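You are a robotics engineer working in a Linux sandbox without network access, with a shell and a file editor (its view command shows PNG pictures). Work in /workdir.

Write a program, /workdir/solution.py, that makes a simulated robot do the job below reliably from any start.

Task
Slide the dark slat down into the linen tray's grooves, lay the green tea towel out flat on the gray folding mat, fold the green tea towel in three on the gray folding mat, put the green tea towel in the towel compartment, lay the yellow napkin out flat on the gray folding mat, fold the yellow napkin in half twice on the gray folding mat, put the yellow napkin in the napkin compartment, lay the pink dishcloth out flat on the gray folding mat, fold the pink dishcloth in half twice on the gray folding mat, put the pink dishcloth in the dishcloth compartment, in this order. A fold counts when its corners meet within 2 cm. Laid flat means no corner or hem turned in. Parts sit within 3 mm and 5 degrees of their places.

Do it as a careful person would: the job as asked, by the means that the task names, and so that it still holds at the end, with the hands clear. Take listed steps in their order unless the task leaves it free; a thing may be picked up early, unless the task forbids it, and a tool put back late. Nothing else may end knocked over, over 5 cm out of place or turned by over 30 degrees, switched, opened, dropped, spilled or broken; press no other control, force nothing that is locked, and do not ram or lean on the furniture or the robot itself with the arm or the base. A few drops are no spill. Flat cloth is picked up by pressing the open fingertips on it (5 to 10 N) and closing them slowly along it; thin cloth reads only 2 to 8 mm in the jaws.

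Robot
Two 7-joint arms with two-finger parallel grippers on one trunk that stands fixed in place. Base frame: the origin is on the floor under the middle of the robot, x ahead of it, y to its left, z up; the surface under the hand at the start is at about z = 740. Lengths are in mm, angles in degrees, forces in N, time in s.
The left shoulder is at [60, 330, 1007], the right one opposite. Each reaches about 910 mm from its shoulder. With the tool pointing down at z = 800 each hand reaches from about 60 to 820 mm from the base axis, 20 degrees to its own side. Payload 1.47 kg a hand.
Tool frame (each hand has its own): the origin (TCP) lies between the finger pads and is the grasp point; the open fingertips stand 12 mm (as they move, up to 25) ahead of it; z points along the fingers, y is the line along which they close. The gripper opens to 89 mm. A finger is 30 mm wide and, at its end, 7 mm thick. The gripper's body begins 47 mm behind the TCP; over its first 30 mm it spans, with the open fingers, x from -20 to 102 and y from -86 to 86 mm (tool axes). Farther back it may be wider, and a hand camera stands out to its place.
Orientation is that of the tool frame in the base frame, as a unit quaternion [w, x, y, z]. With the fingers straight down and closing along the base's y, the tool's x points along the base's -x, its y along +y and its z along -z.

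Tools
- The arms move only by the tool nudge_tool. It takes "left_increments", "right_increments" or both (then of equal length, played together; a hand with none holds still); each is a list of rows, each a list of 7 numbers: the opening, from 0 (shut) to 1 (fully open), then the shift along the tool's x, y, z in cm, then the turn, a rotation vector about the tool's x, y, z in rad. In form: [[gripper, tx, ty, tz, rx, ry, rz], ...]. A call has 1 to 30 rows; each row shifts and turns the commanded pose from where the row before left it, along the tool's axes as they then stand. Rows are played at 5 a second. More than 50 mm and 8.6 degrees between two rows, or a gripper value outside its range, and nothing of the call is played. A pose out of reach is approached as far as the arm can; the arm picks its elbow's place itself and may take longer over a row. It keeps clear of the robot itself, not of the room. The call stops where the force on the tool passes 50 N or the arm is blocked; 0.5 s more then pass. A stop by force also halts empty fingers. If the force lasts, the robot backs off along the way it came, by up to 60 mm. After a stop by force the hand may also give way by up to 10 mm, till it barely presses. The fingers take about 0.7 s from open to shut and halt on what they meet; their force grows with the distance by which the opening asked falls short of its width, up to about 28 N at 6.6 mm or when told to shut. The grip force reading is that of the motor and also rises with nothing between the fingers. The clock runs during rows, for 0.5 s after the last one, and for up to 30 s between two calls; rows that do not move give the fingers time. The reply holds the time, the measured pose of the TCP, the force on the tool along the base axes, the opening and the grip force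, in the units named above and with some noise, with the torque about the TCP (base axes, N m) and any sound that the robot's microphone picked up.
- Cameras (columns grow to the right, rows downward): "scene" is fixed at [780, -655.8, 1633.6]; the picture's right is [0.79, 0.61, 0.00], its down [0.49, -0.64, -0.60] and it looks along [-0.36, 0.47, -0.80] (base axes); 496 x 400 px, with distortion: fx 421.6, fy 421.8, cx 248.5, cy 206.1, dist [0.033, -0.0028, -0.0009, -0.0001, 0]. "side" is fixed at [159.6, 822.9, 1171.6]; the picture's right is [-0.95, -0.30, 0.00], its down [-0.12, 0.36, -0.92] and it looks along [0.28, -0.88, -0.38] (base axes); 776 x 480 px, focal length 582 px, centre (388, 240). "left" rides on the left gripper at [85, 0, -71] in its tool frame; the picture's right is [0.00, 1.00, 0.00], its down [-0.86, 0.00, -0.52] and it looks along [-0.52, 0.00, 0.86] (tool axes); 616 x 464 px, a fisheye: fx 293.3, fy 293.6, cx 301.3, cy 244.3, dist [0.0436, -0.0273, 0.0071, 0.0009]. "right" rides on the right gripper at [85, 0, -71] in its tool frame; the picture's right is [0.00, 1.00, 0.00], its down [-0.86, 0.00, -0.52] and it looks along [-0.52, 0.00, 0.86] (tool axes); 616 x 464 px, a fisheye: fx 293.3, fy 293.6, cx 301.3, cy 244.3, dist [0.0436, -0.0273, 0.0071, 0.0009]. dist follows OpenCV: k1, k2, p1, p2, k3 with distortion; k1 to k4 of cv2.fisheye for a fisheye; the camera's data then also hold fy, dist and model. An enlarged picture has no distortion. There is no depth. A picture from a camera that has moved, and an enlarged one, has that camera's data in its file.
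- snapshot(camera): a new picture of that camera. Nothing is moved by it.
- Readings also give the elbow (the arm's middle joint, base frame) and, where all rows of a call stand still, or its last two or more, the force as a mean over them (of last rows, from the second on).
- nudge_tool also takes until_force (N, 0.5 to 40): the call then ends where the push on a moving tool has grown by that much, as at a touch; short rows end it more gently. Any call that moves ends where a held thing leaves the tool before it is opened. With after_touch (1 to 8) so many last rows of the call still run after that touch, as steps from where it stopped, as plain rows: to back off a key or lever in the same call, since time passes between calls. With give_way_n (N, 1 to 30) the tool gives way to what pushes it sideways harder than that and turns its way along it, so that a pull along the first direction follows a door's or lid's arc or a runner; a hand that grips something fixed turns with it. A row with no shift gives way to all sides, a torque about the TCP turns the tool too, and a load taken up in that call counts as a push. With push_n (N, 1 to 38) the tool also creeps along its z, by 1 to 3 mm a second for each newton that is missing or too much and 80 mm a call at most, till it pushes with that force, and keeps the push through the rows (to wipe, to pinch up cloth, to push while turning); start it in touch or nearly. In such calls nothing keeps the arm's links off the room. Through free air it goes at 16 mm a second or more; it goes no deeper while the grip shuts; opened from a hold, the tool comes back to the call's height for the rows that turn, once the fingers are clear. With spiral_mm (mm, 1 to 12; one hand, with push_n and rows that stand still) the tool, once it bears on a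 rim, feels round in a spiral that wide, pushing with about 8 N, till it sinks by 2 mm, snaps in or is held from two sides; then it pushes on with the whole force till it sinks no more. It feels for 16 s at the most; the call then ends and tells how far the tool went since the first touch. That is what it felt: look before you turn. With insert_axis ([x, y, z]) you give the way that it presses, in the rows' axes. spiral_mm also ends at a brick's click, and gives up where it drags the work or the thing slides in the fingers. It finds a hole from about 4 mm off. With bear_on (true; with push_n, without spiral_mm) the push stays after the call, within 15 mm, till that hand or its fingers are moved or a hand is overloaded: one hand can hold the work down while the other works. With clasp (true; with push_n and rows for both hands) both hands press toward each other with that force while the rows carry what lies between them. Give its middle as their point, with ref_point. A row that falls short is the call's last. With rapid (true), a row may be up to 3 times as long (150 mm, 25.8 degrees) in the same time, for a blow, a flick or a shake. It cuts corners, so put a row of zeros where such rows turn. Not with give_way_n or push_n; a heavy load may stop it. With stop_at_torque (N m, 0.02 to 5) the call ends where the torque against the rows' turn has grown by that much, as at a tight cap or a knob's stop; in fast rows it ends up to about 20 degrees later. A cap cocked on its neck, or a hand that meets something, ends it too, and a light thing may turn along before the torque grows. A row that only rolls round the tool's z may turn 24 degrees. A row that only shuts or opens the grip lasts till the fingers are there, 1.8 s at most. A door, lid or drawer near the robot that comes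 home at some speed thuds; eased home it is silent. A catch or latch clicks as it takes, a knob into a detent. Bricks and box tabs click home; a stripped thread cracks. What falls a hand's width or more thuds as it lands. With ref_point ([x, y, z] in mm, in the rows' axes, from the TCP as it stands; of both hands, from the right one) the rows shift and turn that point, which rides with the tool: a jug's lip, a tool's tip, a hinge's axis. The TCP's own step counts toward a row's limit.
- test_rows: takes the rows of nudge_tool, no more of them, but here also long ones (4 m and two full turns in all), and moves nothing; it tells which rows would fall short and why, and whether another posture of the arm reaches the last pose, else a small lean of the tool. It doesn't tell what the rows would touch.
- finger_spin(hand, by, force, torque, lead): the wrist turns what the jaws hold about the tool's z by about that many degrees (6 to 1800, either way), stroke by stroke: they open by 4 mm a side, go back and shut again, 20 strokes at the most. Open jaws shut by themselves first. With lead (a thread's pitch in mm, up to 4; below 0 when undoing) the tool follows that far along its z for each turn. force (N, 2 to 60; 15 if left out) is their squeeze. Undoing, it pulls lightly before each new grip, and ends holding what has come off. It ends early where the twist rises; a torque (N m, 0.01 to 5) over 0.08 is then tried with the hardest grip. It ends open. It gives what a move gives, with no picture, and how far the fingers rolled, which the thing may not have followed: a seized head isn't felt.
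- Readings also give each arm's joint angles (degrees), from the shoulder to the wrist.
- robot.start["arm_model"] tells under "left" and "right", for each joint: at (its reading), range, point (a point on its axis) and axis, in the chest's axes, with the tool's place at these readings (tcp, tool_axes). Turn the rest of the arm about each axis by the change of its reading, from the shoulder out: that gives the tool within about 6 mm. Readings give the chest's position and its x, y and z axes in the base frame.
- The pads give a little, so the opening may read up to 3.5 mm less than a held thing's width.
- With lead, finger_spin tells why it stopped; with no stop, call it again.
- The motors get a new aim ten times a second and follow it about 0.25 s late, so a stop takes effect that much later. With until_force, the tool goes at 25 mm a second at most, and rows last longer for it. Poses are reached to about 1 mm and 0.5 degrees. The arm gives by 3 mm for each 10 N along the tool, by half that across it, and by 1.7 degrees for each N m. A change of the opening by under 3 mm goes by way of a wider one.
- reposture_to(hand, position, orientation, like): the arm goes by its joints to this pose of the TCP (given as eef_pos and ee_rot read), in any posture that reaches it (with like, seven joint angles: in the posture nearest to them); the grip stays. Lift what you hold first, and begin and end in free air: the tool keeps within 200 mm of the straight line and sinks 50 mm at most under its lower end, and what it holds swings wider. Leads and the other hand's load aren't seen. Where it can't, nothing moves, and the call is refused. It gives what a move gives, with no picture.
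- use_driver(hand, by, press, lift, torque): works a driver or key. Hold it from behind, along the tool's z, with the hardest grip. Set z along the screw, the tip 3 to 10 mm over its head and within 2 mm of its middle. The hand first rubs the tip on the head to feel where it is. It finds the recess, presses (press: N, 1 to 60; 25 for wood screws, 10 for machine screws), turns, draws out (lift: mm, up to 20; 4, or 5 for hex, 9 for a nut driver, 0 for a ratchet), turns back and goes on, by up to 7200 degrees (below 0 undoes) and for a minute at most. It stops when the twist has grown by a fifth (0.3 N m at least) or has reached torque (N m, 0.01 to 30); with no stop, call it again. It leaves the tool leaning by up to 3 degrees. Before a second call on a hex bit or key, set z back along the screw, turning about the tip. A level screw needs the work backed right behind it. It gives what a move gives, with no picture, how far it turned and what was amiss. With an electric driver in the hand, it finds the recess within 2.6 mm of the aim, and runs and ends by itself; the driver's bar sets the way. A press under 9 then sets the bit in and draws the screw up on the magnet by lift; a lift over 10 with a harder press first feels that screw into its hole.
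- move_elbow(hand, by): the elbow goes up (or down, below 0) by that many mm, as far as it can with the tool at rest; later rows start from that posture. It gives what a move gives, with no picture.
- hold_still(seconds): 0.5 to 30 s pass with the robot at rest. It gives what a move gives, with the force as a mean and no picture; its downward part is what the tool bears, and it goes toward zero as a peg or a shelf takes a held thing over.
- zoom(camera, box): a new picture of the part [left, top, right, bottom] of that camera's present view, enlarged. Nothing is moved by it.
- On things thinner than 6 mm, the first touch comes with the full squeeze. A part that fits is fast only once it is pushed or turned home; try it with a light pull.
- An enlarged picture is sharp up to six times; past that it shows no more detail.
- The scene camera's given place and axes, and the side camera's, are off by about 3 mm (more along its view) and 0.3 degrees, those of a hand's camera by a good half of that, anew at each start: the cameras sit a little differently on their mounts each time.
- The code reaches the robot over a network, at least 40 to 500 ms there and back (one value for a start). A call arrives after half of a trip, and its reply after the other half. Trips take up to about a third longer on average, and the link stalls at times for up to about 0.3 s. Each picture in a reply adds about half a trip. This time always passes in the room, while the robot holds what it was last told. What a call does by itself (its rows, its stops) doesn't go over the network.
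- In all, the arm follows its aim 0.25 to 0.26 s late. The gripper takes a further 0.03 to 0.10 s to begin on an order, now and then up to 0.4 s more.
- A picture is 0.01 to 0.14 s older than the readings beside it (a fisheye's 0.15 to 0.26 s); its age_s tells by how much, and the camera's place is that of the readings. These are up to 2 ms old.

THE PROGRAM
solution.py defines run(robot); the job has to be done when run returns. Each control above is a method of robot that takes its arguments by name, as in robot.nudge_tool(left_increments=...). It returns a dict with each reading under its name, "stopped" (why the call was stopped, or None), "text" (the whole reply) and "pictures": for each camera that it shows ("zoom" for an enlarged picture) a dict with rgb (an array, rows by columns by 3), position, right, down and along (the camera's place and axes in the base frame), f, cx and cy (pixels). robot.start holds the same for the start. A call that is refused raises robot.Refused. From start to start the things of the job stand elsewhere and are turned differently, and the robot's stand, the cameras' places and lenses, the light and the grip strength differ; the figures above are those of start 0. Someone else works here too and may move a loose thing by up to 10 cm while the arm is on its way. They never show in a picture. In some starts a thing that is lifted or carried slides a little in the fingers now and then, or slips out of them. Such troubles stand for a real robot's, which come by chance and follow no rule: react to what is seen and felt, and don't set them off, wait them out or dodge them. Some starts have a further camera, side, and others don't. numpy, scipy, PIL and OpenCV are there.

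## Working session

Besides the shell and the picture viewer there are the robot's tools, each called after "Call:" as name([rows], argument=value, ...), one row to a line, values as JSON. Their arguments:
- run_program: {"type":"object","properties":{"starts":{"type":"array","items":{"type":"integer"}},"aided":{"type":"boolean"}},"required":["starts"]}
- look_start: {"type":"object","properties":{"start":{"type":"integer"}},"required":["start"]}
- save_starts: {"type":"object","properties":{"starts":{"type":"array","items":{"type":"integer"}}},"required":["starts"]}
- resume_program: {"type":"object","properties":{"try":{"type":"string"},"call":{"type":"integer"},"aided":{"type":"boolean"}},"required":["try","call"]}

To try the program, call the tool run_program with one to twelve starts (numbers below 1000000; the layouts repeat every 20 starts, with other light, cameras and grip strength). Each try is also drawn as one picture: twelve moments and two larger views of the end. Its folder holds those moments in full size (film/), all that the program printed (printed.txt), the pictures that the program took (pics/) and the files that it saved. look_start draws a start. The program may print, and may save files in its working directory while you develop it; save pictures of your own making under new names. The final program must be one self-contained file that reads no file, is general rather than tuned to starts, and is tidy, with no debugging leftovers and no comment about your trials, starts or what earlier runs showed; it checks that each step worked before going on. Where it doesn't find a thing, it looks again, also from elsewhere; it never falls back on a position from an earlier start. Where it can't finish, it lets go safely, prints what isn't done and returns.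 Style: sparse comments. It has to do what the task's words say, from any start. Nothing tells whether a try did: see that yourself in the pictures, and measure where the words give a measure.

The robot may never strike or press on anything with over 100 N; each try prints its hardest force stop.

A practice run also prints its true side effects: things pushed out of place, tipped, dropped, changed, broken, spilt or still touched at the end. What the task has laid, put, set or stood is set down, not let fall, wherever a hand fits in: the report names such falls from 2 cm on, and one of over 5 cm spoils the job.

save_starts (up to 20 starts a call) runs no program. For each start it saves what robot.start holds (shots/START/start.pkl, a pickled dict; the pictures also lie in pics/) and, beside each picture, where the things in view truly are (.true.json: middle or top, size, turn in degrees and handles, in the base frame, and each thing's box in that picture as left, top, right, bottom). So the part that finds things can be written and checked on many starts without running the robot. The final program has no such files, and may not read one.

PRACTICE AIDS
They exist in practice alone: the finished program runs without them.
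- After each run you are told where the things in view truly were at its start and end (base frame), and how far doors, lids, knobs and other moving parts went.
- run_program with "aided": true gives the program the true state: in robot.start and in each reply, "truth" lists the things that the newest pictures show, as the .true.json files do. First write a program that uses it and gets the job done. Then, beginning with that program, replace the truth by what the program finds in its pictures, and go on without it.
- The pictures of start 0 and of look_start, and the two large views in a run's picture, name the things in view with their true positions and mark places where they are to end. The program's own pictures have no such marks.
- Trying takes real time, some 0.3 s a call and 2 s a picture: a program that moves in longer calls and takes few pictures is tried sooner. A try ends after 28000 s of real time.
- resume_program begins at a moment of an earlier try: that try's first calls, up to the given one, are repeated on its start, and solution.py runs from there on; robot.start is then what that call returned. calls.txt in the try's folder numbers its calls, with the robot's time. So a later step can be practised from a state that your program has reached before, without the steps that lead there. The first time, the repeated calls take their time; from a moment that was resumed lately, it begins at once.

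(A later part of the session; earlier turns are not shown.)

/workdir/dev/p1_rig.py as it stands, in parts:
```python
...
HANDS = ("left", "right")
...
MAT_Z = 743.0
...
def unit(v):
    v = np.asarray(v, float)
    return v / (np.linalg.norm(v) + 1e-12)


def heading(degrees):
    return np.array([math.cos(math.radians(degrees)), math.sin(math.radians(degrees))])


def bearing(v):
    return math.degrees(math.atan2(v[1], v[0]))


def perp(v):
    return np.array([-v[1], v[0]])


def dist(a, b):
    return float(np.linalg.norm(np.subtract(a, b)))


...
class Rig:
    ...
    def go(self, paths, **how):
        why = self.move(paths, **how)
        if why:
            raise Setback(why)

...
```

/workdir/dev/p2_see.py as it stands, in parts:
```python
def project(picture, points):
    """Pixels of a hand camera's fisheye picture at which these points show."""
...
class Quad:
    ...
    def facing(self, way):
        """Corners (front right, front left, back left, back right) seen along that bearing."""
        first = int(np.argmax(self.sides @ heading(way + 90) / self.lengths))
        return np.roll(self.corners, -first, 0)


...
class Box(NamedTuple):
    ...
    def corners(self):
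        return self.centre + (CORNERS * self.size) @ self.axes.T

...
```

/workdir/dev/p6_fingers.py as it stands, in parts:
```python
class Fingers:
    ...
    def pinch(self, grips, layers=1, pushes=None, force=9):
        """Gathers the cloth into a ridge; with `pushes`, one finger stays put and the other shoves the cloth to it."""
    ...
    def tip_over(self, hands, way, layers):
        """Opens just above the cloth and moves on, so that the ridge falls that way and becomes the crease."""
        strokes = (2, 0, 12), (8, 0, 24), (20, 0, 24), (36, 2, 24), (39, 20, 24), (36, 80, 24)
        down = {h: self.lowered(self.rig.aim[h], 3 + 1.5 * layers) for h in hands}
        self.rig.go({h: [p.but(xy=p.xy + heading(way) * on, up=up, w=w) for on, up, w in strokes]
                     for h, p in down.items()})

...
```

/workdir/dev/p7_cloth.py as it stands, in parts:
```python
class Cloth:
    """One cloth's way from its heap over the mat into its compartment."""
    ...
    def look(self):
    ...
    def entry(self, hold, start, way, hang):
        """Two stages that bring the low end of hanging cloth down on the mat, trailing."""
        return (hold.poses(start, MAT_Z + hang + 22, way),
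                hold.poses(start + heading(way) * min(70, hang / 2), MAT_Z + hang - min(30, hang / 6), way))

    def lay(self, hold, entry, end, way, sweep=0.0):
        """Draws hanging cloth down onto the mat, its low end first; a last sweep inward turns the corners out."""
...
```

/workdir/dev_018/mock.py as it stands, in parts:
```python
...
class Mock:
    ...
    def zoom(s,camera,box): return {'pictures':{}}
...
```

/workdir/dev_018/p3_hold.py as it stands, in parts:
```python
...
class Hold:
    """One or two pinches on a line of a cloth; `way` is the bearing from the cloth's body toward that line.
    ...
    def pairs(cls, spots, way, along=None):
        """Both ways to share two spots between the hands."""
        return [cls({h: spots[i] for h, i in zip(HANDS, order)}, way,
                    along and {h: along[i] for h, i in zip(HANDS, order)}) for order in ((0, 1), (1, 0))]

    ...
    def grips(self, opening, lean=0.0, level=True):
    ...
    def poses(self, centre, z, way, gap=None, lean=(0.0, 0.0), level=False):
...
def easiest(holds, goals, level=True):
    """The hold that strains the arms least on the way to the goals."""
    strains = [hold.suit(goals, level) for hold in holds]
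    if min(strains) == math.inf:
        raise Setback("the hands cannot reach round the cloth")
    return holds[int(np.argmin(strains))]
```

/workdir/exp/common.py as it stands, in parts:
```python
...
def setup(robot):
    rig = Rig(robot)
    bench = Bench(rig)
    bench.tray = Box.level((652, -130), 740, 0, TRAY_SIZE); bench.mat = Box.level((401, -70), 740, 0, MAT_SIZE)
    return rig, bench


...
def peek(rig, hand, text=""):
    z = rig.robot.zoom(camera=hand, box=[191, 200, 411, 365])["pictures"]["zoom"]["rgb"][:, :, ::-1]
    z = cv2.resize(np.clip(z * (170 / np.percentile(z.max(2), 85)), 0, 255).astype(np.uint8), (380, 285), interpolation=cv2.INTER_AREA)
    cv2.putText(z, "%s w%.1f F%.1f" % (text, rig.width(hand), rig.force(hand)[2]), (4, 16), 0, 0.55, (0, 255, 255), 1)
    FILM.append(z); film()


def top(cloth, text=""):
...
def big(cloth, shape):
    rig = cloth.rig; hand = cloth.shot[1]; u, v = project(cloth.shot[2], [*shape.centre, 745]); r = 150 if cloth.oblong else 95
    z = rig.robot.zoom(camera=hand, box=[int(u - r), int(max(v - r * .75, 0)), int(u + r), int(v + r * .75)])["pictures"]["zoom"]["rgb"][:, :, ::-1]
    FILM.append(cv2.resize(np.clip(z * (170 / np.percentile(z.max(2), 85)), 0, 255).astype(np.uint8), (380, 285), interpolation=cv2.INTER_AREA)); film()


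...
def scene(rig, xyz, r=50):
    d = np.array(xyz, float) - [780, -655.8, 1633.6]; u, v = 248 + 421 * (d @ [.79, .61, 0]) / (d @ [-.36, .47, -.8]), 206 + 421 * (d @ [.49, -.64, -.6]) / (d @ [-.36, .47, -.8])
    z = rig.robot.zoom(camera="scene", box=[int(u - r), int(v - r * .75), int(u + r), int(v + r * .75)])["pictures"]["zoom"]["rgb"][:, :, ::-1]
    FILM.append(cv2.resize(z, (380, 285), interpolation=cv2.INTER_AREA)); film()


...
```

```bash
cd /workdir; cat dev/p3_hold.py; echo ------; cat exp/common.py; echo -----; cat exp/e7.py; cat exp/build.sh exp/show.sh; cat dev/build.sh dev/st.sh dev/crop.py dev/tops.py
```

```text
# Balls that enclose a hand: tool x, tool y, height above the fingertips, radius.
BULK = np.array([[0, 0, 85, 45], [0, 25, 105, 40], [0, -25, 105, 40], [0, 0, 150, 45],
                 [85, 0, 95, 22], [0, 0, 200, 52], [0, 0, 265, 55]], float)


def clearance(poses):
    left, right = (tcp + (BULK[:, :3] * [1, 1, -1] + [0, 0, TIP]) @ axes.T
                   for tcp, axes in (p.frame() for p in poses.values()))
    return (np.linalg.norm(left[:, None] - right, axis=2) - BULK[:, 3:] - BULK[:, 3]).min()


def sag(pose):
    """How much lower than their middle the leaning fingertips reach."""
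    ridge = heading(pose.yaw)
    return np.abs(np.sin(np.radians([pose.lean @ ridge, pose.lean @ perp(ridge)]))) @ [15.0, pose.w / 2]


def track(*stages):
    return {h: [stage[h] for stage in stages] for h in stages[0]}


def crossed(places):
    """Whether the nearer hand is so far on the other's side that the arms would meet."""
    return len(places) == 2 and any(
        SIDE[h] * p[1] < -190 and p[0] < places[OTHER[h]][0] + 40 and SIDE[h] * (p[1] - places[OTHER[h]][1]) < 130
        for h, p in places.items())


class Hold:
    """One or two pinches on a line of a cloth; `way` is the bearing from the cloth's body toward that line.

    The fingers close across the line, or else along the given bearings, which run roughly along it."""

    def __init__(self, spots, way, along=None):
        self.spots, self.hands, self.offset = spots, list(spots), 90 if along else 0
        self.centre = np.mean(list(spots.values()), axis=0)
        self.gap, self.line, self.base = 0.0, way + 90, {}
        if len(spots) == 2:
            self.gap = dist(*spots.values())
            self.line = 90 + wrap(bearing(spots["left"] - spots["right"]) - 90)
        self.flip = math.copysign(90, wrap(way - self.line))
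        self.way = self.line + self.flip
        self.twist = {h: float(np.clip(wrap(along[h] - self.line, 180), -45, 45)) if along else 0.0 for h in spots}

    @classmethod
    def pairs(cls, spots, way, along=None):
        """Both ways to share two spots between the hands."""
        return [cls({h: spots[i] for h, i in zip(HANDS, order)}, way,
                    along and {h: along[i] for h, i in zip(HANDS, order)}) for order in ((0, 1), (1, 0))]

    def line_for(self, way):
        near = 90 if self.gap else self.line
        return near + wrap(way - self.flip - near)

    def places(self, centre, line, gap=None):
        half = heading(line) * (self.gap if gap is None else gap) / 2
        return {h: centre + SIDE[h] * half for h in self.hands}

    def suit(self, goals, level=True):
        """Turns the hands so that the wrists can follow to the goals (centre, way); gives the strain of that."""
        stages = [(self.spots, self.line)]
        stages += [(self.places(centre, self.line_for(way)), self.line_for(way)) for centre, way in goals]
        if self.gap and any(abs(line - 90) > 110 or crossed(places) for places, line in stages):
            return math.inf
        turns = [[(max(abs(wrist_turn(h, places[h], line + base)) for places, line in stages), base)
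                  for base in range(self.offset - 720, 721, 180)] for h in self.hands]
        best = math.inf, None
        for choice in itertools.product(*(sorted(t)[:2] for t in turns)):
            self.base = {h: base for h, (_, base) in zip(self.hands, choice)}
            turn, poses = max(choice)[0], self.grips(44, level=level)
            if poses and turn < 160:
                strain = max(turn - 100, 0) ** 2 / 20 + turn / 20
                strain += sum(np.linalg.norm(p.lean) / 2 + 4 * max(230 - stretch_of(h, p), 0) for h, p in poses.items())
                best = min(best, (strain, self.base), key=lambda option: option[0])
        self.base = best[1]
        reach = max(dist(xy, SHOULDER[h][:2]) for places, _ in stages for h, xy in places.items())
        return best[0] + 0.3 * max(reach - 700, 0) + 0.1 * abs(stages[-1][1] - self.line)

    def steer(self, start, end, way):
        """For one hand: of the turn toward that way, keeps as much as the wrist can make from start to end."""
        hand = self.hands[0]
        first, last = (wrist_turn(hand, xy, self.line_for(way) + self.base[hand]) for xy in (start, end))
        turn, room = (first + last) / 2, 145 - abs(last - first) / 2
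        self.base[hand] += float(np.clip(wrap(turn), -room, room)) - turn

    def inward(self, hand, pose):
        """The direction along the held line from this hand toward the other."""
        return -SIDE[hand] * heading(pose.yaw - self.base[hand])

    def apart(self, poses, level):
        """Leans the hands away from each other till they are clear; None if that is not enough."""
        for tilt in range(0, 27, 2):
            out = {}
            for h, p in poses.items():
                out[h] = reaching(h, p.but(lean=p.lean + self.inward(h, p) * tilt), heading(p.yaw) if level else None)
            if not self.gap or clearance(out) > 14:
                return out
        return None

    def grips(self, opening, lean=0.0, level=True):
        for share in (1.0, 0.6, 0.3, 0.0):
            poses = {h: Pose(*xy, MAT_Z, self.line + share * self.twist[h] + self.base[h],
                             *(-lean * heading(self.way)), opening) for h, xy in self.spots.items()}
            if share and any(abs(wrist_turn(h, p.xy, p.yaw)) > 140 for h, p in poses.items()):
                continue
            poses = self.apart(poses, level)
            if poses:
                return poses
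        return None

    def poses(self, centre, z, way, gap=None, lean=(0.0, 0.0), level=False):
        line = self.line_for(way)
        places = self.places(centre, line, gap)
        poses = self.apart({h: Pose(*xy, z, line + self.base[h], *lean) for h, xy in places.items()}, level)
        if not poses:
            raise Setback("the hands would meet")
        return poses


def easiest(holds, goals, level=True):
    """The hold that strains the arms least on the way to the goals."""
    strains = [hold.suit(goals, level) for hold in holds]
    if min(strains) == math.inf:
        raise Setback("the hands cannot reach round the cloth")
    return holds[int(np.argmin(strains))]
------


SAVED, VAR, DEV_LIMIT = [], dict(stroke=12), 1e9


def setup(robot):
    rig = Rig(robot)
    bench = Bench(rig)
    bench.tray = Box.level((652, -130), 740, 0, TRAY_SIZE); bench.mat = Box.level((401, -70), 740, 0, MAT_SIZE)
    return rig, bench


def which(bench):
    hand = "left" if bench.rig.aim["left"].z > bench.rig.aim["right"].z else "right"
    plan = Plan(bench.view(hand), bench.mat.xy, (290, 500), MAT_Z)
    return max(CLOTHS, key=lambda n: plan.cloth_mask(n).sum())


FILM = []


def peek(rig, hand, text=""):
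    z = rig.robot.zoom(camera=hand, box=[191, 200, 411, 365])["pictures"]["zoom"]["rgb"][:, :, ::-1]
    z = cv2.resize(np.clip(z * (170 / np.percentile(z.max(2), 85)), 0, 255).astype(np.uint8), (380, 285), interpolation=cv2.INTER_AREA)
    cv2.putText(z, "%s w%.1f F%.1f" % (text, rig.width(hand), rig.force(hand)[2]), (4, 16), 0, 0.55, (0, 255, 255), 1)
    FILM.append(z); film()


def top(cloth, text=""):
    shape = cloth.look(); plan = cloth.shot[0]; r, c = plan.cell(shape.centre).astype(int)
    z = np.clip(plan.rgb, 0, 255)[:, :, ::-1]; z = np.pad(z, ((200, 200), (200, 200), (0, 0)))[r + 80:r + 320, c + 40:c + 360]
    z = cv2.resize(np.clip(z * (170 / np.percentile(z.max(2), 85)), 0, 255).astype(np.uint8), (380, 285))
    cv2.putText(z, text, (4, 16), 0, 0.55, (0, 255, 255), 1)
    FILM.append(z); film(); print(text, shape.quad.lengths.round(), round(shape.quad.misfit), shape.quad.centre.round())
    return shape


def film():
    ims = FILM + [FILM[0] * 0] * (-len(FILM) % 5)
    cv2.imwrite("strip.png", np.vstack([np.hstack(ims[i:i + 5]) for i in range(0, len(ims), 5)]))


def slow_pinch(cloth, hand, grip, push, layers, force=9, shots=True):
    f, rig = cloth.fingers, cloth.rig
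    p = f.press({hand: f.lowered(grip, (layers + 1) / 2)}, force)[hand]
    steps = max(4, math.ceil(grip.w / 10))
    log("MEAS", np.round(rig.measured(hand), 1))
    for k in range(1, steps + 2):
        shut, last = min(k / steps, 1), k > steps
        q = p.but(xy=p.xy + push * (p.w / 2 * shut + 1.2 * last), w=p.w * (1 - shut), up=tip_lead(p.w * (1 - shut)) - tip_lead(p.w) + 0.8 * last)
        rig.go({hand: q}, rest=2)
        if shots and not last: peek(rig, hand, "k%d" % k)


def quarter(self, shape, way, bite, aside, comp, release, shots=False):
    rig, hand = self.rig, "right"
    edge, out, length = shape.edge(way)
    ahead, hang = heading(way), length - bite
    opening = bite + 5
    hold = easiest([Hold({hand: edge - out * (bite - opening / 2) + [aside, 0]}, bearing(out))], [(self.mat.xy, way)])
    self.fingers.pinch(hold.grips(opening, 4.0), 2, {hand: -out})
    self.peel(hold, hang)
    at = lambda centre, height, **how: hold.poses(centre, MAT_Z + height, way, **how)
    free_end = self.mat.xy + ahead * length / 4
    back, end = free_end - ahead * (hang - 3), free_end - ahead * (bite - comp)
    rig.go(at(free_end + ahead * 60, hang + 20), rest=1)
    rig.go(track(at(free_end - ahead * 35, hang - 35), at(back + ahead * 25, 35), at(back, 22)), step=[35, 40, 20])
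    radius = dist(back, end) / 2
    rig.go(track(*[at((back + end) / 2 - ahead * radius * math.cos(t), 22 - 10 * t / math.pi + radius * math.sin(t), lean=ahead * release * max(t / math.pi * 2 - 1, 0))
                        for t in np.linspace(0.4, math.pi, 8)]), rest=1)
    peek(rig, hand, "end")
    p = rig.aim[hand]
    if release:
        s, c = math.sin(math.radians(release)), math.cos(math.radians(release))
        rig.go({hand: p.but(up=20 * s, w=40, xy=p.xy + ahead * 20 * c)}, least=2, rest=1); peek(rig, hand, "open")
        q = rig.aim[hand]
        rig.go({hand: [q.but(xy=q.xy + ahead * 20), q.but(xy=q.xy + ahead * 45, up=2)]}, step=10, rest=1); peek(rig, hand, "swept")
        rig.go({hand: rig.aim[hand].but(up=60)})
    else:
        self.fingers.smooth_open({hand: ahead}, bite + 4, 3)
    print("free end", free_end.round())


def big(cloth, shape):
    rig = cloth.rig; hand = cloth.shot[1]; u, v = project(cloth.shot[2], [*shape.centre, 745]); r = 150 if cloth.oblong else 95
    z = rig.robot.zoom(camera=hand, box=[int(u - r), int(max(v - r * .75, 0)), int(u + r), int(v + r * .75)])["pictures"]["zoom"]["rgb"][:, :, ::-1]
    FILM.append(cv2.resize(np.clip(z * (170 / np.percentile(z.max(2), 85)), 0, 255).astype(np.uint8), (380, 285), interpolation=cv2.INTER_AREA)); film()


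def wide(rig, hand, text=""):
    z = rig.snapshot(hand)["rgb"][90:420, 81:521, ::-1]
    z = cv2.resize(np.clip(z * (170 / np.percentile(z.max(2), 85)), 0, 255).astype(np.uint8), (380, 285), interpolation=cv2.INTER_AREA)
    cv2.putText(z, "%s w%.1f F%.1f" % (text, rig.width(hand), rig.force(hand)[2]), (4, 16), 0, 0.55, (0, 255, 255), 1)
    FILM.append(z); film()


def top_pinch(cloth, hand, grip, force, pace, shots=False):
    f, rig = cloth.fingers, cloth.rig
    p = f.press({hand: f.lowered(grip, 1.5)}, force)[hand]
    rig.go({hand: p}, step=2, rest=2)
    p = p.but(up=0.25 * (rig.force(hand)[2] - force))
    steps = math.ceil(grip.w / pace)
    path = [p.but(w=p.w * (1 - k / steps), up=tip_lead(p.w * (1 - max(k - 1, 0) / steps)) - tip_lead(p.w)) for k in range(steps + 1)]
    rig.go({hand: path[:steps // 2 + 1]}, rest=2); peek(rig, hand, "F%d mid" % force)
    rig.go({hand: path[steps // 2 + 1:]}, rest=2); peek(rig, hand, "shut")
    return p


def scene(rig, xyz, r=50):
    d = np.array(xyz, float) - [780, -655.8, 1633.6]; u, v = 248 + 421 * (d @ [.79, .61, 0]) / (d @ [-.36, .47, -.8]), 206 + 421 * (d @ [.49, -.64, -.6]) / (d @ [-.36, .47, -.8])
    z = rig.robot.zoom(camera="scene", box=[int(u - r), int(v - r * .75), int(u + r), int(v + r * .75)])["pictures"]["zoom"]["rgb"][:, :, ::-1]
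    FILM.append(cv2.resize(z, (380, 285), interpolation=cv2.INTER_AREA)); film()


def crease2(self, shape, force, ridge, aside=0.0, way=90):
    rig, hand = self.rig, "right"
    c = shape.quad.facing(way); out = unit(c[0] + c[1] - c[2] - c[3]); length = dist(c[0] + c[1], c[2] + c[3]) / 2
    hold = easiest([Hold({hand: shape.quad.centre + [aside, 0]}, bearing(out))], [(self.mat.xy, way)])
    self.fingers.pinch(hold.grips(ridge), 2, None, force); peek(rig, hand, "shut")
    hang = (length - ridge) / 2
    rig.go(hold.poses(hold.centre, MAT_Z + length / 2, hold.way), rest=1); wide(rig, hand, "up"); scene(rig, [*hold.centre, 810])
    end = self.mat.xy + heading(way) * (hang - length / 4); start = end - heading(way) * (hang + 60)
    self.lay(hold, self.entry(hold, start, way, hang), end, way); peek(rig, hand, "laid")
    self.fingers.tip_over([hand], way, 4)
-----


def run(robot):
    rig, bench = setup(robot)
    cloth = Cloth(bench, "pink"); cloth.place = bench.mat.xy
    crease2(cloth, cloth.look(), 9, 56)
    shape = top(cloth); print(shape.quad.corners.round())
#!/bin/bash
# exp/build.sh file : library parts + an experiment's run()
cd /workdir; cat dev/p[0-7]_*.py exp/common.py $1 > solution.py; python3 -c "import ast;ast.parse(open('solution.py').read())"
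cd /workdir; d=$(ls -d runs/*_start${1:-12} | tail -1); cp $d/strip.png /tmp/o.png; date; grep -h -E 'STOP|PINCH|SETB|Trace' $d/log.txt | cut -c1-250
#!/bin/bash
cd /workdir; cat dev/p[0-9]_*.py > solution.py; python3 -m py_compile solution.py && wc -l solution.py
cd /workdir; for d in runs/$1_start*; do echo -n "${d##*start}: "; grep -h -E '^(STATE|SETBACK)' $d/log.txt | awk '$1=="SETBACK"{printf "! "; next} {if($2!=c){printf "[%s] ",substr($2,1,1); c=$2}; if($3=="None")printf "."; else printf " %s@%s ", $3, $4; t=$4} END{print " end", t}'; done
import sys,cv2,numpy as np
# crop.py run cols scale s:k,k,k ...
run,cols,sc=sys.argv[1],int(sys.argv[2]),float(sys.argv[3]); ims=[]
x0,x1=(220,570) if len(sys.argv)<5 or not sys.argv[4].startswith('w') else (100,620)
for a in sys.argv[4:]:
    if a=='w': continue
    s,ks=a.split(':')
    for k in ks.split(','):
        im=cv2.imread(f'/workdir/runs/{run}_start{s}/top{int(k):02d}.jpg')[25:375,x0:x1]
        im=np.clip(im*(190/np.percentile(im.max(2),85)),0,255).astype(np.uint8)
        im=cv2.resize(im,None,fx=sc,fy=sc,interpolation=cv2.INTER_AREA); cv2.putText(im,f'{s} {k}',(5,im.shape[0]-8),0,0.6,(0,255,255),2); ims.append(im)
while len(ims)%cols: ims.append(ims[0]*0)
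cv2.imwrite('/tmp/o.png',np.vstack([np.hstack(ims[i:i+cols]) for i in range(0,len(ims),cols)]))
import sys,glob,cv2,numpy as np
# usage: tops.py run width starts...
run,w=sys.argv[1],int(sys.argv[2]); rows=[]
for s in sys.argv[3:]:
    fs=sorted(glob.glob(f'/workdir/runs/{run}_start{s}/top*.jpg'))
    ims=[cv2.imread(f) for f in fs]; ims=[cv2.resize(i[10:400],(w,int(w*390/680)),interpolation=cv2.INTER_AREA) for i in ims]
    if ims: cv2.putText(ims[0],s,(5,ims[0].shape[0]-8),0,0.7,(0,0,255),2); rows+=[np.hstack(ims[k:k+1900//w]) for k in range(0,len(ims),1900//w)]
W=max(r.shape[1] for r in rows)
cv2.imwrite('/tmp/o.png',np.vstack([np.pad(r,((0,2),(0,W-r.shape[1]),(0,0))) for r in rows]))
```

```bash
cd /workdir; cat >> exp/common.py <<'EOF'


def crease3(self, shape, force, ridge, bias, aside=0.0, way=90):
    rig, hand = self.rig, "right"
    c = shape.quad.facing(way); out = unit(c[0] + c[1] - c[2] - c[3]); length = dist(c[0] + c[1], c[2] + c[3]) / 2
    hold = easiest([Hold({hand: shape.quad.centre + [aside, 0] + out * bias}, bearing(out))], [(self.mat.xy, way)])
    self.fingers.pinch(hold.grips(ridge), 2, None, force); peek(rig, hand, "shut")
    hang = (length - ridge) / 2
    rig.go(hold.poses(hold.centre, MAT_Z + length / 2, hold.way), rest=1); scene(rig, [*hold.centre, 810])
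    end = self.mat.xy + heading(way) * (hang - length / 4); start = end - heading(way) * (hang + 60)
    self.lay(hold, self.entry(hold, start, way, hang), end, way); peek(rig, hand, "laid"); scene(rig, [*(end - heading(way) * 40), 750], 35)
    self.fingers.tip_over([hand], way, 4)
EOF
cat > exp/e8.py <<'EOF'


def run(robot):
    rig, bench = setup(robot)
    cloth = Cloth(bench, "pink"); cloth.place = bench.mat.xy
    shape = cloth.look(); big(cloth, shape)
    crease3(cloth, shape, 24, 56, 7)
    shape = top(cloth); print(shape.quad.corners.round()); big(cloth, shape); scene(rig, [*shape.centre, 750], 35)
    hand = cloth.shot[1]; u, v = project(cloth.shot[2], [*shape.centre, 745]); r = 85
    cv2.imwrite("near.png", robot.zoom(camera=hand, box=[int(u - r), int(v - r), int(u + r), int(v + r)])["pictures"]["zoom"]["rgb"][:, :, ::-1])
EOF
exp/build.sh exp/e8.py; for s in 19 40 7 13; do echo == $s; grep -n -E '^(SAVE|STATE|SETBACK|PRESS|PINCH|EXCESS)|STOP' runs/028_start$s/log.txt | cut -c1-200 | awk '/STATE green 1/{f=1} f' | head -24; done
```

```text
== 19
108:STATE green 1 146
109:SAVE 6 edge 5
113:PRESS [('right', np.float64(2.3))]
114:  152.7 n7 r [309, 88, 743, -91, 5, 0, 0] err [-32.3, 2.1, 2.8, 2.9] F [-1.7, 1.9, 4.9] w 12.7 q [64, 19, 0, 129, -5, 31, -24] STOP stopped in row 7 (right hand): the force on the tool passed its 
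115:SETBACK stopped in row 7 (right hand): the force on the tool passed its limit at 50 N (the readings are from after the stop); the commanded pose is now the measured one
124:EXCESS stow [24.4 11.6  6.4  7.5]
125:EXCESS 1 [24.4 11.6  6.4  7.5]
126:STATE green None 162
127:SAVE 7 drag
131:PRESS [('left', np.float64(5.4))]
133:PINCH [('left', 5.2)]
143:STATE green None 190
144:SAVE 8 0.5 0 diag
147:PRESS [('left', np.float64(3.6)), ('right', np.float64(7.4))]
149:PINCH [('left', 3.2), ('right', 2.4)]
151:  202.1 n17 l [394, 150, 1013, 180, 0, 0, 0] err [-0.2, -51.2, -0.1, 0.2] F [0.3, -3.7, -1.1] w 3.2 q [25, -14, 9, 120, 2, 74, 33] | r [394, -286, 1013, -180, 0, 0, 0] err [-0.8, 53.8, -0.6, 0.3] 
160:STATE green None 213
161:SAVE 9 0.5 0 diag
164:PRESS [('left', np.float64(7.1)), ('right', np.float64(4.2))]
166:PINCH [('left', 5.4), ('right', 2.9)]
168:  225.5 n16 l [394, 205, 1013, 180, 0, 0, 0] err [-0.2, -9.3, 0.0, -0.1] F [0.4, -2.1, 0.3] w 2.5 q [20, -23, 2, 128, 1, 75, 21] | r [394, -231, 1013, -180, 0, 0, 0] err [0.2, 11.6, -0.4, 0.2] F [
177:STATE green None 237
178:SAVE 10 0.6 179 hem
181:PRESS [('left', np.float64(3.8)), ('right', np.float64(4.9))]
== 40
161:STATE green 1 227
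162:SAVE 9 edge 11
166:PRESS [('right', np.float64(4.4))]
168:PINCH [('right', 7.3)]
175:  254.2 n0 r [583, -318, 1043, -180, 12, 0, 89] err [-0.3, 0.4, 0.3, -0.2] F [-0.2, 0.2, -0.2] w 89.0 q [3, -2, -1, 107, 0, 64, 2] STOP reposture // 
178:EXCESS stow [ 13.5  19.5 -14.8  -1.2]
179:EXCESS 1 [ 13.5  19.5 -14.8  -1.2]
180:STATE green None 254
181:SAVE 10 drag
184:PRESS [('right', np.float64(4.3))]
186:PINCH [('right', 3.2)]
196:STATE green None 282
197:SAVE 11 drag
200:PRESS [('right', np.float64(9.9))]
202:PINCH [('right', 2.3)]
206:  302.0 n20 r [402, 135, 750, -37, 0, 0, 0] err [1.7, 2.8, 0.7, 0.1] F [-0.4, 0.0, -0.4] w 0.4 q [57, 35, -4, 101, 3, 44, -92] STOP stopped in row 20 (right hand): the held thing left the tool; th
207:SETBACK stopped in row 20 (right hand): the held thing left the tool; the commanded pose is now the measured one
216:STATE green None 314
217:SAVE 12 0.6 0 diag
220:PRESS [('left', np.float64(5.0)), ('right', np.float64(5.4))]
222:PINCH [('left', 2.8), ('right', 2.9)]
224:  326.4 n15 l [396, 169, 1013, 180, 0, 0, 0] err [1.0, -48.9, 1.1, 0.3] F [0.2, -2.0, -0.3] w 2.8 q [11, -17, 18, 122, 5, 74, 27] | r [396, -267, 1013, -180, 0, 0, 0] err [0.2, 48.3, -1.2, -0.1] F
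233:STATE green None 338
234:SAVE 13 drag
== 7
253:STATE green 1 353
254:SAVE 14 edge 11
258:PRESS [('right', np.float64(2.7))]
260:PINCH [('right', 6.8)]
269:EXCESS stow [ 7.  12.3 -9.5  1.5]
270:STATE green 2 376
271:SAVE 15 STOWED
276:STATE yellow None 382
277:SAVE 16 drag
280:PRESS [('left', np.float64(2.6))]
282:PINCH [('left', 2.3)]
292:STATE yellow None 408
293:SAVE 17 0.7 0 diag
296:PRESS [('left', np.float64(5.2)), ('right', np.float64(4.1))]
298:PINCH [('left', 2.5), ('right', 3.0)]
300:  419.4 n10 l [395, 84, 1003, 180, 0, 0, 0] err [-0.9, -34.6, -1.8, -0.0] F [0.1, -3.0, -0.5] w 2.5 q [59, -8, -17, 116, -3, 72, 42] | r [396, -223, 1003, -180, 0, 0, 0] err [0.0, 33.2, 0.0, 0.1] 
308:  433.7 n6 l [227, 187, 1040, 180, 12, 0, 89] err [114.1, 42.4, -32.9, -3.4] F [-2.6, -21.5, 2.5] w 74.4 q [43, -44, -18, 143, -13, 74, 29] | r [400, -370, 980, -180, 0, 0, 89] err [-48.6, 232.8, 
309:SETBACK stopped in row 3 (left hand): the force on the tool passed its limit at 61 N (the readings are from after the stop); the commanded pose is now the measured one
313:  437.9 n6 r [400, -370, 980, -180, 0, 0, 89] err [-37.6, 193.8, 42.5, 0.2] F [1.7, -3.4, -0.6] w 88.6 q [17, -36, 9, 138, 4, 70, 24] STOP stopped in row 3 (left hand): the force on the tool passe
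320:STATE yellow None 445
== 13
228:STATE green 1 300
229:SAVE 13 edge 6
234:PRESS [('right', np.float64(3.1))]
236:PINCH [('right', 6.9)]
245:EXCESS stow [12.4  5.5  5.3  4. ]
246:STATE green 2 325
247:SAVE 14 STOWED
252:STATE yellow None 331
253:SAVE 15 drag
256:PRESS [('left', np.float64(2.9))]
258:PINCH [('left', 2.1)]
268:STATE yellow None 356
269:SAVE 16 0.6 0 diag
274:PRESS [('left', np.float64(4.0)), ('right', np.float64(3.6))]
276:PINCH [('left', 2.3), ('right', 2.5)]
278:  371.4 n12 l [396, 85, 1003, 180, 0, 0, 0] err [-0.8, -46.7, 4.1, 0.0] F [0.3, -1.6, -0.3] w 2.4 q [63, -8, -21, 114, -2, 72, 43] | r [396, -222, 1003, -180, 0, 0, 0] err [-1.0, 44.6, -0.5, -0.3]
287:STATE yellow None 383
288:SAVE 17 0.8 179 hem
293:PRESS [('left', np.float64(5.4)), ('right', np.float64(4.6))]
295:PINCH [('left', 2.1), ('right', 6.5)]
297:  396.2 n14 l [396, 85, 1003, 180, 0, 0, 0] err [-1.1, -64.4, 3.6, 0.0] F [0.7, -1.9, -0.9] w 2.1 q [54, -5, -11, 112, -1, 73, 43] | r [396, -222, 1003, -180, 0, 0, 0] err [-1.5, 65.3, -1.2, -0.1]
306:STATE yellow None 409
307:SAVE 18 2.1 0 hem
312:PRESS [('left', np.float64(3.6)), ('right', np.float64(3.5))]
```

Call:
resume_program(try="018_start12", call=52)

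```text
start 12: the program ran to its end; ended at 110 s after 19 calls; force stops 0; side effects: none; picture: runs/032_start12/film.png
truly, at the start (base frame, mm): dark slat middle [479.0, -466.0, 773.0], turned -20.0 degrees; green tea towel middle [374.0, -418.0, 758.0]; gray folding mat top [401.0, -70.0, 743.0], turned -90.0 degrees; towel compartment top [652.0, -314.0, 746.0], turned -90.0 degrees; yellow napkin middle [387.0, 293.0, 759.0]; napkin compartment top [652.0, -53.0, 746.0], turned -90.0 degrees; pink dishcloth middle [541.0, 346.0, 756.0]; dishcloth compartment top [652.0, 131.0, 746.0], turned -90.0 degrees; linen tray middle [652.0, -130.0, 761.0], turned -90.0 degrees; slat stand middle [479.0, -466.0, 751.0], turned -20.0 degrees
truly, at the end (base frame, mm): dark slat middle [479.0, -466.0, 773.0], turned -20.0 degrees; green tea towel middle [374.0, -418.0, 758.0]; gray folding mat top [401.0, -70.0, 743.0], turned -90.0 degrees; towel compartment top [652.0, -314.0, 746.0], turned -90.0 degrees; yellow napkin middle [387.0, 293.0, 759.0]; napkin compartment top [652.0, -53.0, 746.0], turned -90.0 degrees; pink dishcloth middle [400.0, -75.0, 751.0]; dishcloth compartment top [652.0, 131.0, 746.0], turned -90.0 degrees
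 [143. 128. 144. 129.] 19 [397. -81.]
[[ 328.  -13.]
 [ 337. -156.]
 [ 466. -149.]
 [ 457.   -6.]]
```

```bash
cd /workdir; bash exp/show.sh
```

```text
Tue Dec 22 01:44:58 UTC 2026
PINCH [('right', 5.9)]
```

View /tmp/o.png

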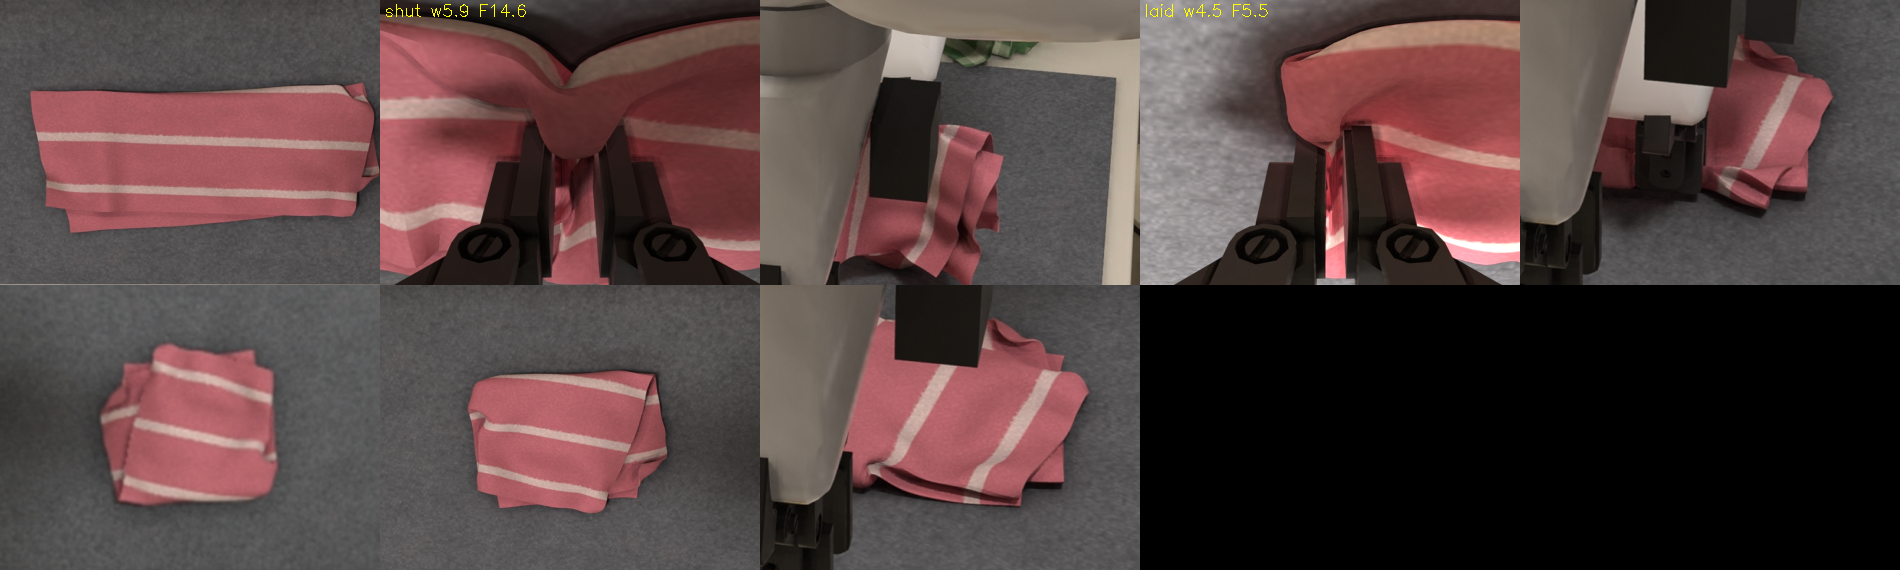

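```bash
cd /workdir; cat >> exp/common.py <<'EOF'


def crease4(self, shape, force, ridge, bias, inset=20, way=90):
    rig = self.rig
    c = shape.quad.facing(way); length = dist(c[0] + c[1], c[2] + c[3]) / 2
    hang = (length - ridge) / 2
    end = self.mat.xy + heading(way) * (hang - length / 4 + 40); start = end - heading(way) * (hang + 60)
    share = 0.5 + bias / length
    a, b = c[3] + (c[0] - c[3]) * share, c[2] + (c[1] - c[2]) * share
    along = unit(b - a)
    hold = easiest(Hold.pairs([a + along * inset, b - along * inset], bearing(-perp(along))), [(start, way), (end, way)])
    print(np.round(list(hold.grips(ridge).values())))
    self.fingers.pinch(hold.grips(ridge), 2, None, force); peek(rig, "right", "shut"); peek(rig, "left", "shut")
    rig.go(hold.poses(hold.centre, MAT_Z + length / 2, hold.way), rest=1); scene(rig, [*hold.centre, 810])
    self.lay(hold, self.entry(hold, start, way, hang), end, way); peek(rig, "right", "laid"); scene(rig, [*(end - heading(way) * 40), 750], 35)
    self.fingers.tip_over(HANDS, way, 4)


def near(cloth, shape, name="near.png", r=85):
    hand = cloth.shot[1]; u, v = project(cloth.shot[2], [*shape.centre, 745])
    cv2.imwrite(name, cloth.rig.robot.zoom(camera=hand, box=[int(u - r), int(v - r), int(u + r), int(v + r)])["pictures"]["zoom"]["rgb"][:, :, ::-1])
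EOF
cat > exp/e8.py <<'EOF'


def run(robot):
    rig, bench = setup(robot)
    cloth = Cloth(bench, "pink"); cloth.place = bench.mat.xy
    shape = cloth.look(); big(cloth, shape)
    crease4(cloth, shape, 22, 56, 4, 24)
    shape = top(cloth); print(shape.quad.corners.round()); big(cloth, shape); scene(rig, [*shape.centre, 750], 35); near(cloth, shape)
EOF
exp/build.sh exp/e8.py; grep -n -A22 'def quarter\|def halve' dev_016/p7_cloth.py | head -60; sed -n 109,116p runs/028_start19/log.txt | cut -c1-420; sed -n 303,314p runs/028_start7/log.txt | cut -c1-330
```

```text
329:    def halve(self, shape):
330-        """Lifts the cloth by its middle line, so that the halves hang together, and lays it down again."""
331-        way, hang = self.mat.yaw - 90, (self.length - self.RIDGE) / 2
332-        end = self.mat.xy + heading(way) * (hang - self.length / 4)
333-        start = end - heading(way) * (hang + 60)
334-        hold = self.crease_hold(shape, way, 0.5, [(start, way), (end, way)])
335-        self.fingers.pinch(hold.grips(self.RIDGE))
336-        self.rig.go(hold.poses(hold.centre, MAT_Z + self.length / 2, hold.way))
337-        self.lay(hold, start, end, way, hang)
338-        self.fingers.tip_over(HANDS, way, 2)
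339-
340-    def take_edge(self, shape, side, hand, overlap, layers, goal):
341-        """Pinches all layers at the middle of a side and lifts them; gives the hold and how far the cloth hangs."""
342-        edge, out, length = shape.edge(side)
343-        opening = overlap + 6
344-        hold = easiest([Hold({hand: edge - out * (overlap - opening / 2)}, bearing(out))], [goal])
345-        self.save("edge %d" % overlap, hold.spots.values())  # DEV
346-        self.fingers.pinch(hold.grips(opening, 2 + 0.8 * layers), layers, -out)
347-        hang = length - overlap
348-        self.rig.go(hold.poses(hold.centre - out * hang * 0.75, MAT_Z + hang * 0.8 + 20, hold.way))
349-        return hold, hang
350-
351:    def quarter(self, shape):
352-        """Hangs the strip from one end, lays its lower half down backward and brings the held end over it."""
353-        way, overlap = self.mat.yaw - 90, VAR["o"]
354-        ahead = heading(way)
355-        hold, hang = self.take_edge(shape, self.mat.yaw + 180, "right", overlap, 2, (self.mat.xy, way))
356-        at = lambda centre, height: hold.poses(centre, MAT_Z + height, way)
357-        free_end = self.mat.xy + ahead * (hang + overlap) / 4
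358-        back, end = free_end - ahead * (hang - 3), free_end - ahead * overlap
359-        self.rig.go(at(free_end + ahead * 60, hang + 20), rest=1)
360-        self.fingers.check(hold.hands)
361-        self.rig.go(track(at(free_end - ahead * 35, hang - 35), at(back + ahead * 25, 35), at(back, 22)), step=[35, 40, 20])
362-        radius = dist(back, end) / 2
363-        self.rig.go(track(*[at((back + end) / 2 - ahead * radius * math.cos(t), 22 - 13 * t / math.pi + radius * math.sin(t))
364-                            for t in np.linspace(0.4, math.pi, 8)]))
365-        self.fingers.smooth_open(hold.hands, way, overlap + 4, 3)
366-
367-    def stow(self, shape):
368-        box = self.bench.compartment(self.name)
369-        hand = "left" if box.xy[1] > 60 else "right"
370-        if self.oblong:
371-            side, way, overlap, layers, lead = self.mat.yaw + 180, box.yaw - 90 * self.bench.slat_end, VAR["to"], 3, 40
372-        else:
373-            side, way, overlap, layers, lead = self.mat.yaw + 90, box.yaw, VAR["so"], 4, VAR["lead"]
SAVE 6 edge 5
  147.8 n5 r [283, 89, 836, -91, 5, 0, 50] err [-0.8, -1.5, -0.7, -0.1] F [0.0, -0.2, -0.4] w 50.5 q [65, 8, -1, 127, -7, 43, -20] 
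  149.7 n7 r [283, 89, 745, -91, 5, 0, 50] err [0.2, -0.8, -0.1, -0.2] F [0.4, 0.2, -0.2] w 50.5 q [66, 19, -3, 130, -8, 29, -19] 
  150.9 n3 r [283, 89, 743, -91, 5, 0, 50] err [0.3, -0.5, 1.0, -0.2] F [-0.4, -1.0, 2.3] w 50.5 q [66, 19, -3, 130, -7, 29, -19] 
PRESS [('right', np.float64(2.3))]
  152.7 n7 r [309, 88, 743, -91, 5, 0, 0] err [-32.3, 2.1, 2.8, 2.9] F [-1.7, 1.9, 4.9] w 12.7 q [64, 19, 0, 129, -5, 31, -24] STOP stopped in row 7 (right hand): the force on the tool passed its limit at 50 N (the readings are from after the stop); the commanded pose is now the measured one // right joints allow a turn about the tool's z of: [240.0, -190.0] / stops so far: 1, the hardest at 50 N / stopped in row 7 (
SETBACK stopped in row 7 (right hand): the force on the tool passed its limit at 50 N (the readings are from after the stop); the commanded pose is now the measured one
  153.7 n2 l [400, 290, 983, 180, 0, 0, 40] err [0.0, -2.4, -0.5, -0.1] F [0.6, -0.9, -0.1] w 40.5 q [6, -26, 1, 135, 0, 71, 7] | r [277, 90, 749, -88, 3, 0, 40] err [-0.2, -0.9, -2.2, -0.1] F [0.2, -0.3, 0.1] w 40.0 q [64, 19, 0, 129, -6, 32, -24] 
  425.8 n16 l [488, 99, 748, 180, 0, 0, 0] err [-0.2, 0.2, -1.4, 0.2] F [-0.2, -0.3, 0.3] w 2.5 q [50, 23, -21, 124, 14, 35, 19] | r [489, -118, 748, -180, 0, 0, 0] err [1.1, -0.4, 0.8, 0.2] F [1.0, 0.4, 0.7] w 2.5 q [14, 21, 12, 126, -8, 34, 31] 
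  427.2 n4 l [488, 99, 743, 180, 0, 0, 0] err [-0.0, 0.6, 2.6, 0.3] F [-1.8, 1.0, 8.2] w 2.5 q [49, 23, -21, 125, 14, 34, 19] | r [489, -118, 743, -180, 0, 0, 0] err [1.8, -0.0, 2.1, 0.2] F [-0.2, -0.2, 4.4] w 1.8 q [14, 21, 12, 126, -8, 33, 31] 
  429.8 n9 l [488, 133, 823, 180, 0, 0, 42] err [-1.7, -0.1, -0.5, 0.1] F [0.0, -0.8, -0.6] w 42.4 q [49, 11, -24, 126, 6, 44, 20] | r [490, -151, 822, -180, 0, 0, 42] err [0.6, -0.0, 0.8, 0.2] F [-0.2, 0.4, -0.2] w 42.0 q [10, 9, 13, 128, -3, 43, 24] 
  432.1 n6 r [331, -70, 1040, -180, 12, 0, 89] err [1.3, 9.7, 0.1, -0.6] F [9.3, 27.4, -7.2] w 89.0 q [20, -30, 25, 129, 4, 68, 42] | l [400, 290, 980, 180, 0, 0, 42] err [-5.6, -11.8, 4.4, -2.2] F [-9.2, -27.5, 7.3] w 47.0 q [42, -32, -28, 136, -14, 73, 19] 
LOOK yellow area 31887.0 False [285. 195. 291. 251.] misfit 158.5 [  1.   1. 159.  10.] [313. 127.] yaw 0
  433.7 n6 l [227, 187, 1040, 180, 12, 0, 89] err [114.1, 42.4, -32.9, -3.4] F [-2.6, -21.5, 2.5] w 74.4 q [43, -44, -18, 143, -13, 74, 29] | r [400, -370, 980, -180, 0, 0, 89] err [-48.6, 232.8, 47.1, 0.3] F [-0.2, 21.1, -0.4] w 89.0 q [19, -35, 14, 136, 5, 68, 29] STOP stopped in row 3 (left hand): the force on the tool passed
SETBACK stopped in row 3 (left hand): the force on the tool passed its limit at 61 N (the readings are from after the stop); the commanded pose is now the measured one
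  434.8 n2 l [341, 229, 1010, 177, 5, -3, 89] err [0.9, 2.3, -2.4, 0.3] F [-0.9, -17.5, 1.2] w 89.2 q [43, -44, -18, 142, -13, 75, 29] | r [351, -137, 1030, -180, 10, 2, 89] err [0.9, -2.3, -0.4, 0.1] F [0.8, 17.9, -2.3] w 89.0 q [19, -35, 14, 136, 4, 69, 29] 
  435.8 n2 r [351, -137, 1030, -180, 10, 2, 89] err [0.9, -2.3, -0.4, 0.1] F [1.3, 17.4, -1.3] w 89.0 q [19, -35, 14, 136, 4, 69, 29] 
  436.8 n2 l [341, 229, 1010, 177, 5, -3, 89] err [0.9, 2.3, -2.4, 0.3] F [-1.3, -17.5, 0.9] w 89.2 q [43, -44, -18, 142, -13, 75, 29] 
  437.9 n6 r [400, -370, 980, -180, 0, 0, 89] err [-37.6, 193.8, 42.5, 0.2] F [1.7, -3.4, -0.6] w 88.6 q [17, -36, 9, 138, 4, 70, 24] STOP stopped in row 3 (left hand): the force on the tool passed its limit at 54 N (the readings are from after the stop); the commanded pose is now the measured one // right joints allow a turn ab
  439.1 n3 l [400, 290, 980, 180, 0, 0, 89] err [1.4, -9.2, 0.9, -0.6] F [0.5, -0.7, 0.2] w 88.6 q [41, -30, -28, 135, -14, 72, 20] 
```

Call:
resume_program(try="018_start12", call=52)

```text
start 12: the program crashed; ended at 104 s after 12 calls; force stops 0; side effects: supper cloth is still touched; picture: runs/033_start12/film.png
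truly, at the start (base frame, mm): dark slat middle [479.0, -466.0, 773.0], turned -20.0 degrees; green tea towel middle [374.0, -418.0, 758.0]; gray folding mat top [401.0, -70.0, 743.0], turned -90.0 degrees; towel compartment top [652.0, -314.0, 746.0], turned -90.0 degrees; yellow napkin middle [387.0, 293.0, 759.0]; napkin compartment top [652.0, -53.0, 746.0], turned -90.0 degrees; pink dishcloth middle [541.0, 346.0, 756.0]; dishcloth compartment top [652.0, 131.0, 746.0], turned -90.0 degrees; linen tray middle [652.0, -130.0, 761.0], turned -90.0 degrees; slat stand middle [479.0, -466.0, 751.0], turned -20.0 degrees
truly, at the end (base frame, mm): dark slat middle [479.0, -466.0, 773.0], turned -20.0 degrees; green tea towel middle [374.0, -418.0, 758.0]; gray folding mat top [401.0, -70.0, 743.0], turned -90.0 degrees; towel compartment top [652.0, -314.0, 746.0], turned -90.0 degrees; yellow napkin middle [387.0, 293.0, 759.0]; napkin compartment top [652.0, -53.0, 746.0], turned -90.0 degrees; pink dishcloth middle [397.0, -24.0, 828.0]; dishcloth compartment top [652.0, 131.0, 746.0], turned -90.0 degrees; linen tray middle [652.0, -130.0, 761.0], turned -90.0 degrees
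[[ 433.  -26.  743.  183.  -22.   -1.   56.]
 [ 349.  -30.  743. -177.   22.    1.   56.]]
Traceback (most recent call last):
  File "solution.py", line 1858, in run
    crease4(cloth, shape, 22, 56, 4, 24)
    ~~~~~~~^^^^^^^^^^^^^^^^^^^^^^^^^^^^^
  File "solution.py", line 1845, in crease4
    self.lay(hold, self.entry(hold, start, way, hang), end, way); peek(rig, "right", "laid"); scene(rig, [*(end - heading(way) * 40), 750], 35)
                   ~~~~~~~~~~^^^^^^^^^^^^^^^^^^^^^^^^
  File "solution.py", line 1567, in entry
    return (hold.poses(start, MAT_Z + hang + 22, way),
            ~~~~~~~~~~^^^^^^^^^^^^^^^^^^^^^^^^^^^^^^^
  File "solution.py", line 678, in poses
    raise Setback("the hands would meet")
<run_path>.Setback: the hands would meet
```

```bash
cd /workdir; bash exp/show.sh
```

```text
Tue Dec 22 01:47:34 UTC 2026
PINCH [('left', 6.2), ('right', 5.2)]
```

View /tmp/o.png

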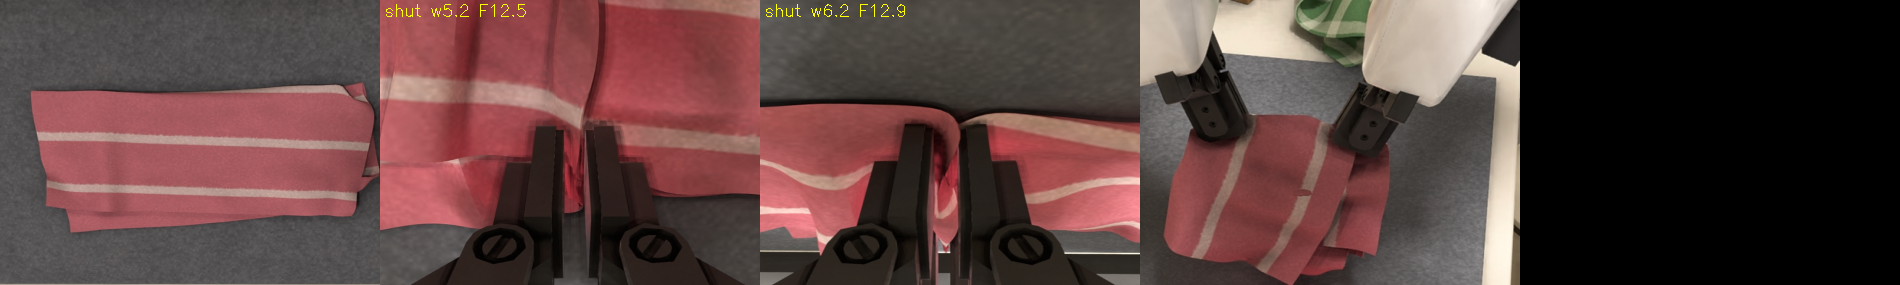

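```bash
cd /workdir; grep -h -E '^(SAVE|EXCESS)' runs/028_start19/log.txt | tail -14 | tr '\n' ';'; ls runs/028_start{19,40,7,13}/near*; python3 - <<'EOF'
import cv2,glob,numpy as np
ims=[]
for s,k in (('40',9),('40',10),('19',6),('7',14),('7',15),('13',13),('13',14)):
    im=cv2.imread(f'/workdir/runs/028_start{s}/top{k:02d}.jpg')[40:420,150:530]
    ims.append(np.clip(im*(190/np.percentile(im.max(2),85)),0,255).astype(np.uint8))
import os
fs=sorted(glob.glob('/workdir/runs/028_start19/top*.jpg'))[-3:]
for f in fs:
    im=cv2.imread(f)[40:420,150:530]; ims.append(np.clip(im*(190/np.percentile(im.max(2),85)),0,255).astype(np.uint8))
cv2.imwrite('/tmp/o.png',np.vstack([np.hstack(ims[:5]),np.hstack(ims[5:10])]))
EOF
```

```text
SAVE 8 0.5 0 diag;SAVE 9 0.5 0 diag;SAVE 10 0.6 179 hem;SAVE 11 1.3 0 hem;SAVE 12 2.0 179 hem;SAVE 13 1.2 0 hem;SAVE 14 crease;EXCESS 1 [-0.9  5.1  8.7  7.7];SAVE 15 edge 14;EXCESS stow [15.6  5.2  5.  -2.2];EXCESS 1 [15.6  5.2  5.  -2.2];SAVE 16 drag;SAVE 17 drag;SAVE 18 drag;runs/028_start13/near13_fold.jpg
runs/028_start13/near15_end.jpg
runs/028_start19/near06_fold.jpg
runs/028_start19/near15_fold.jpg
runs/028_start40/near09_fold.jpg
runs/028_start7/near14_fold.jpg
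runs/028_start7/near16_end.jpg
```

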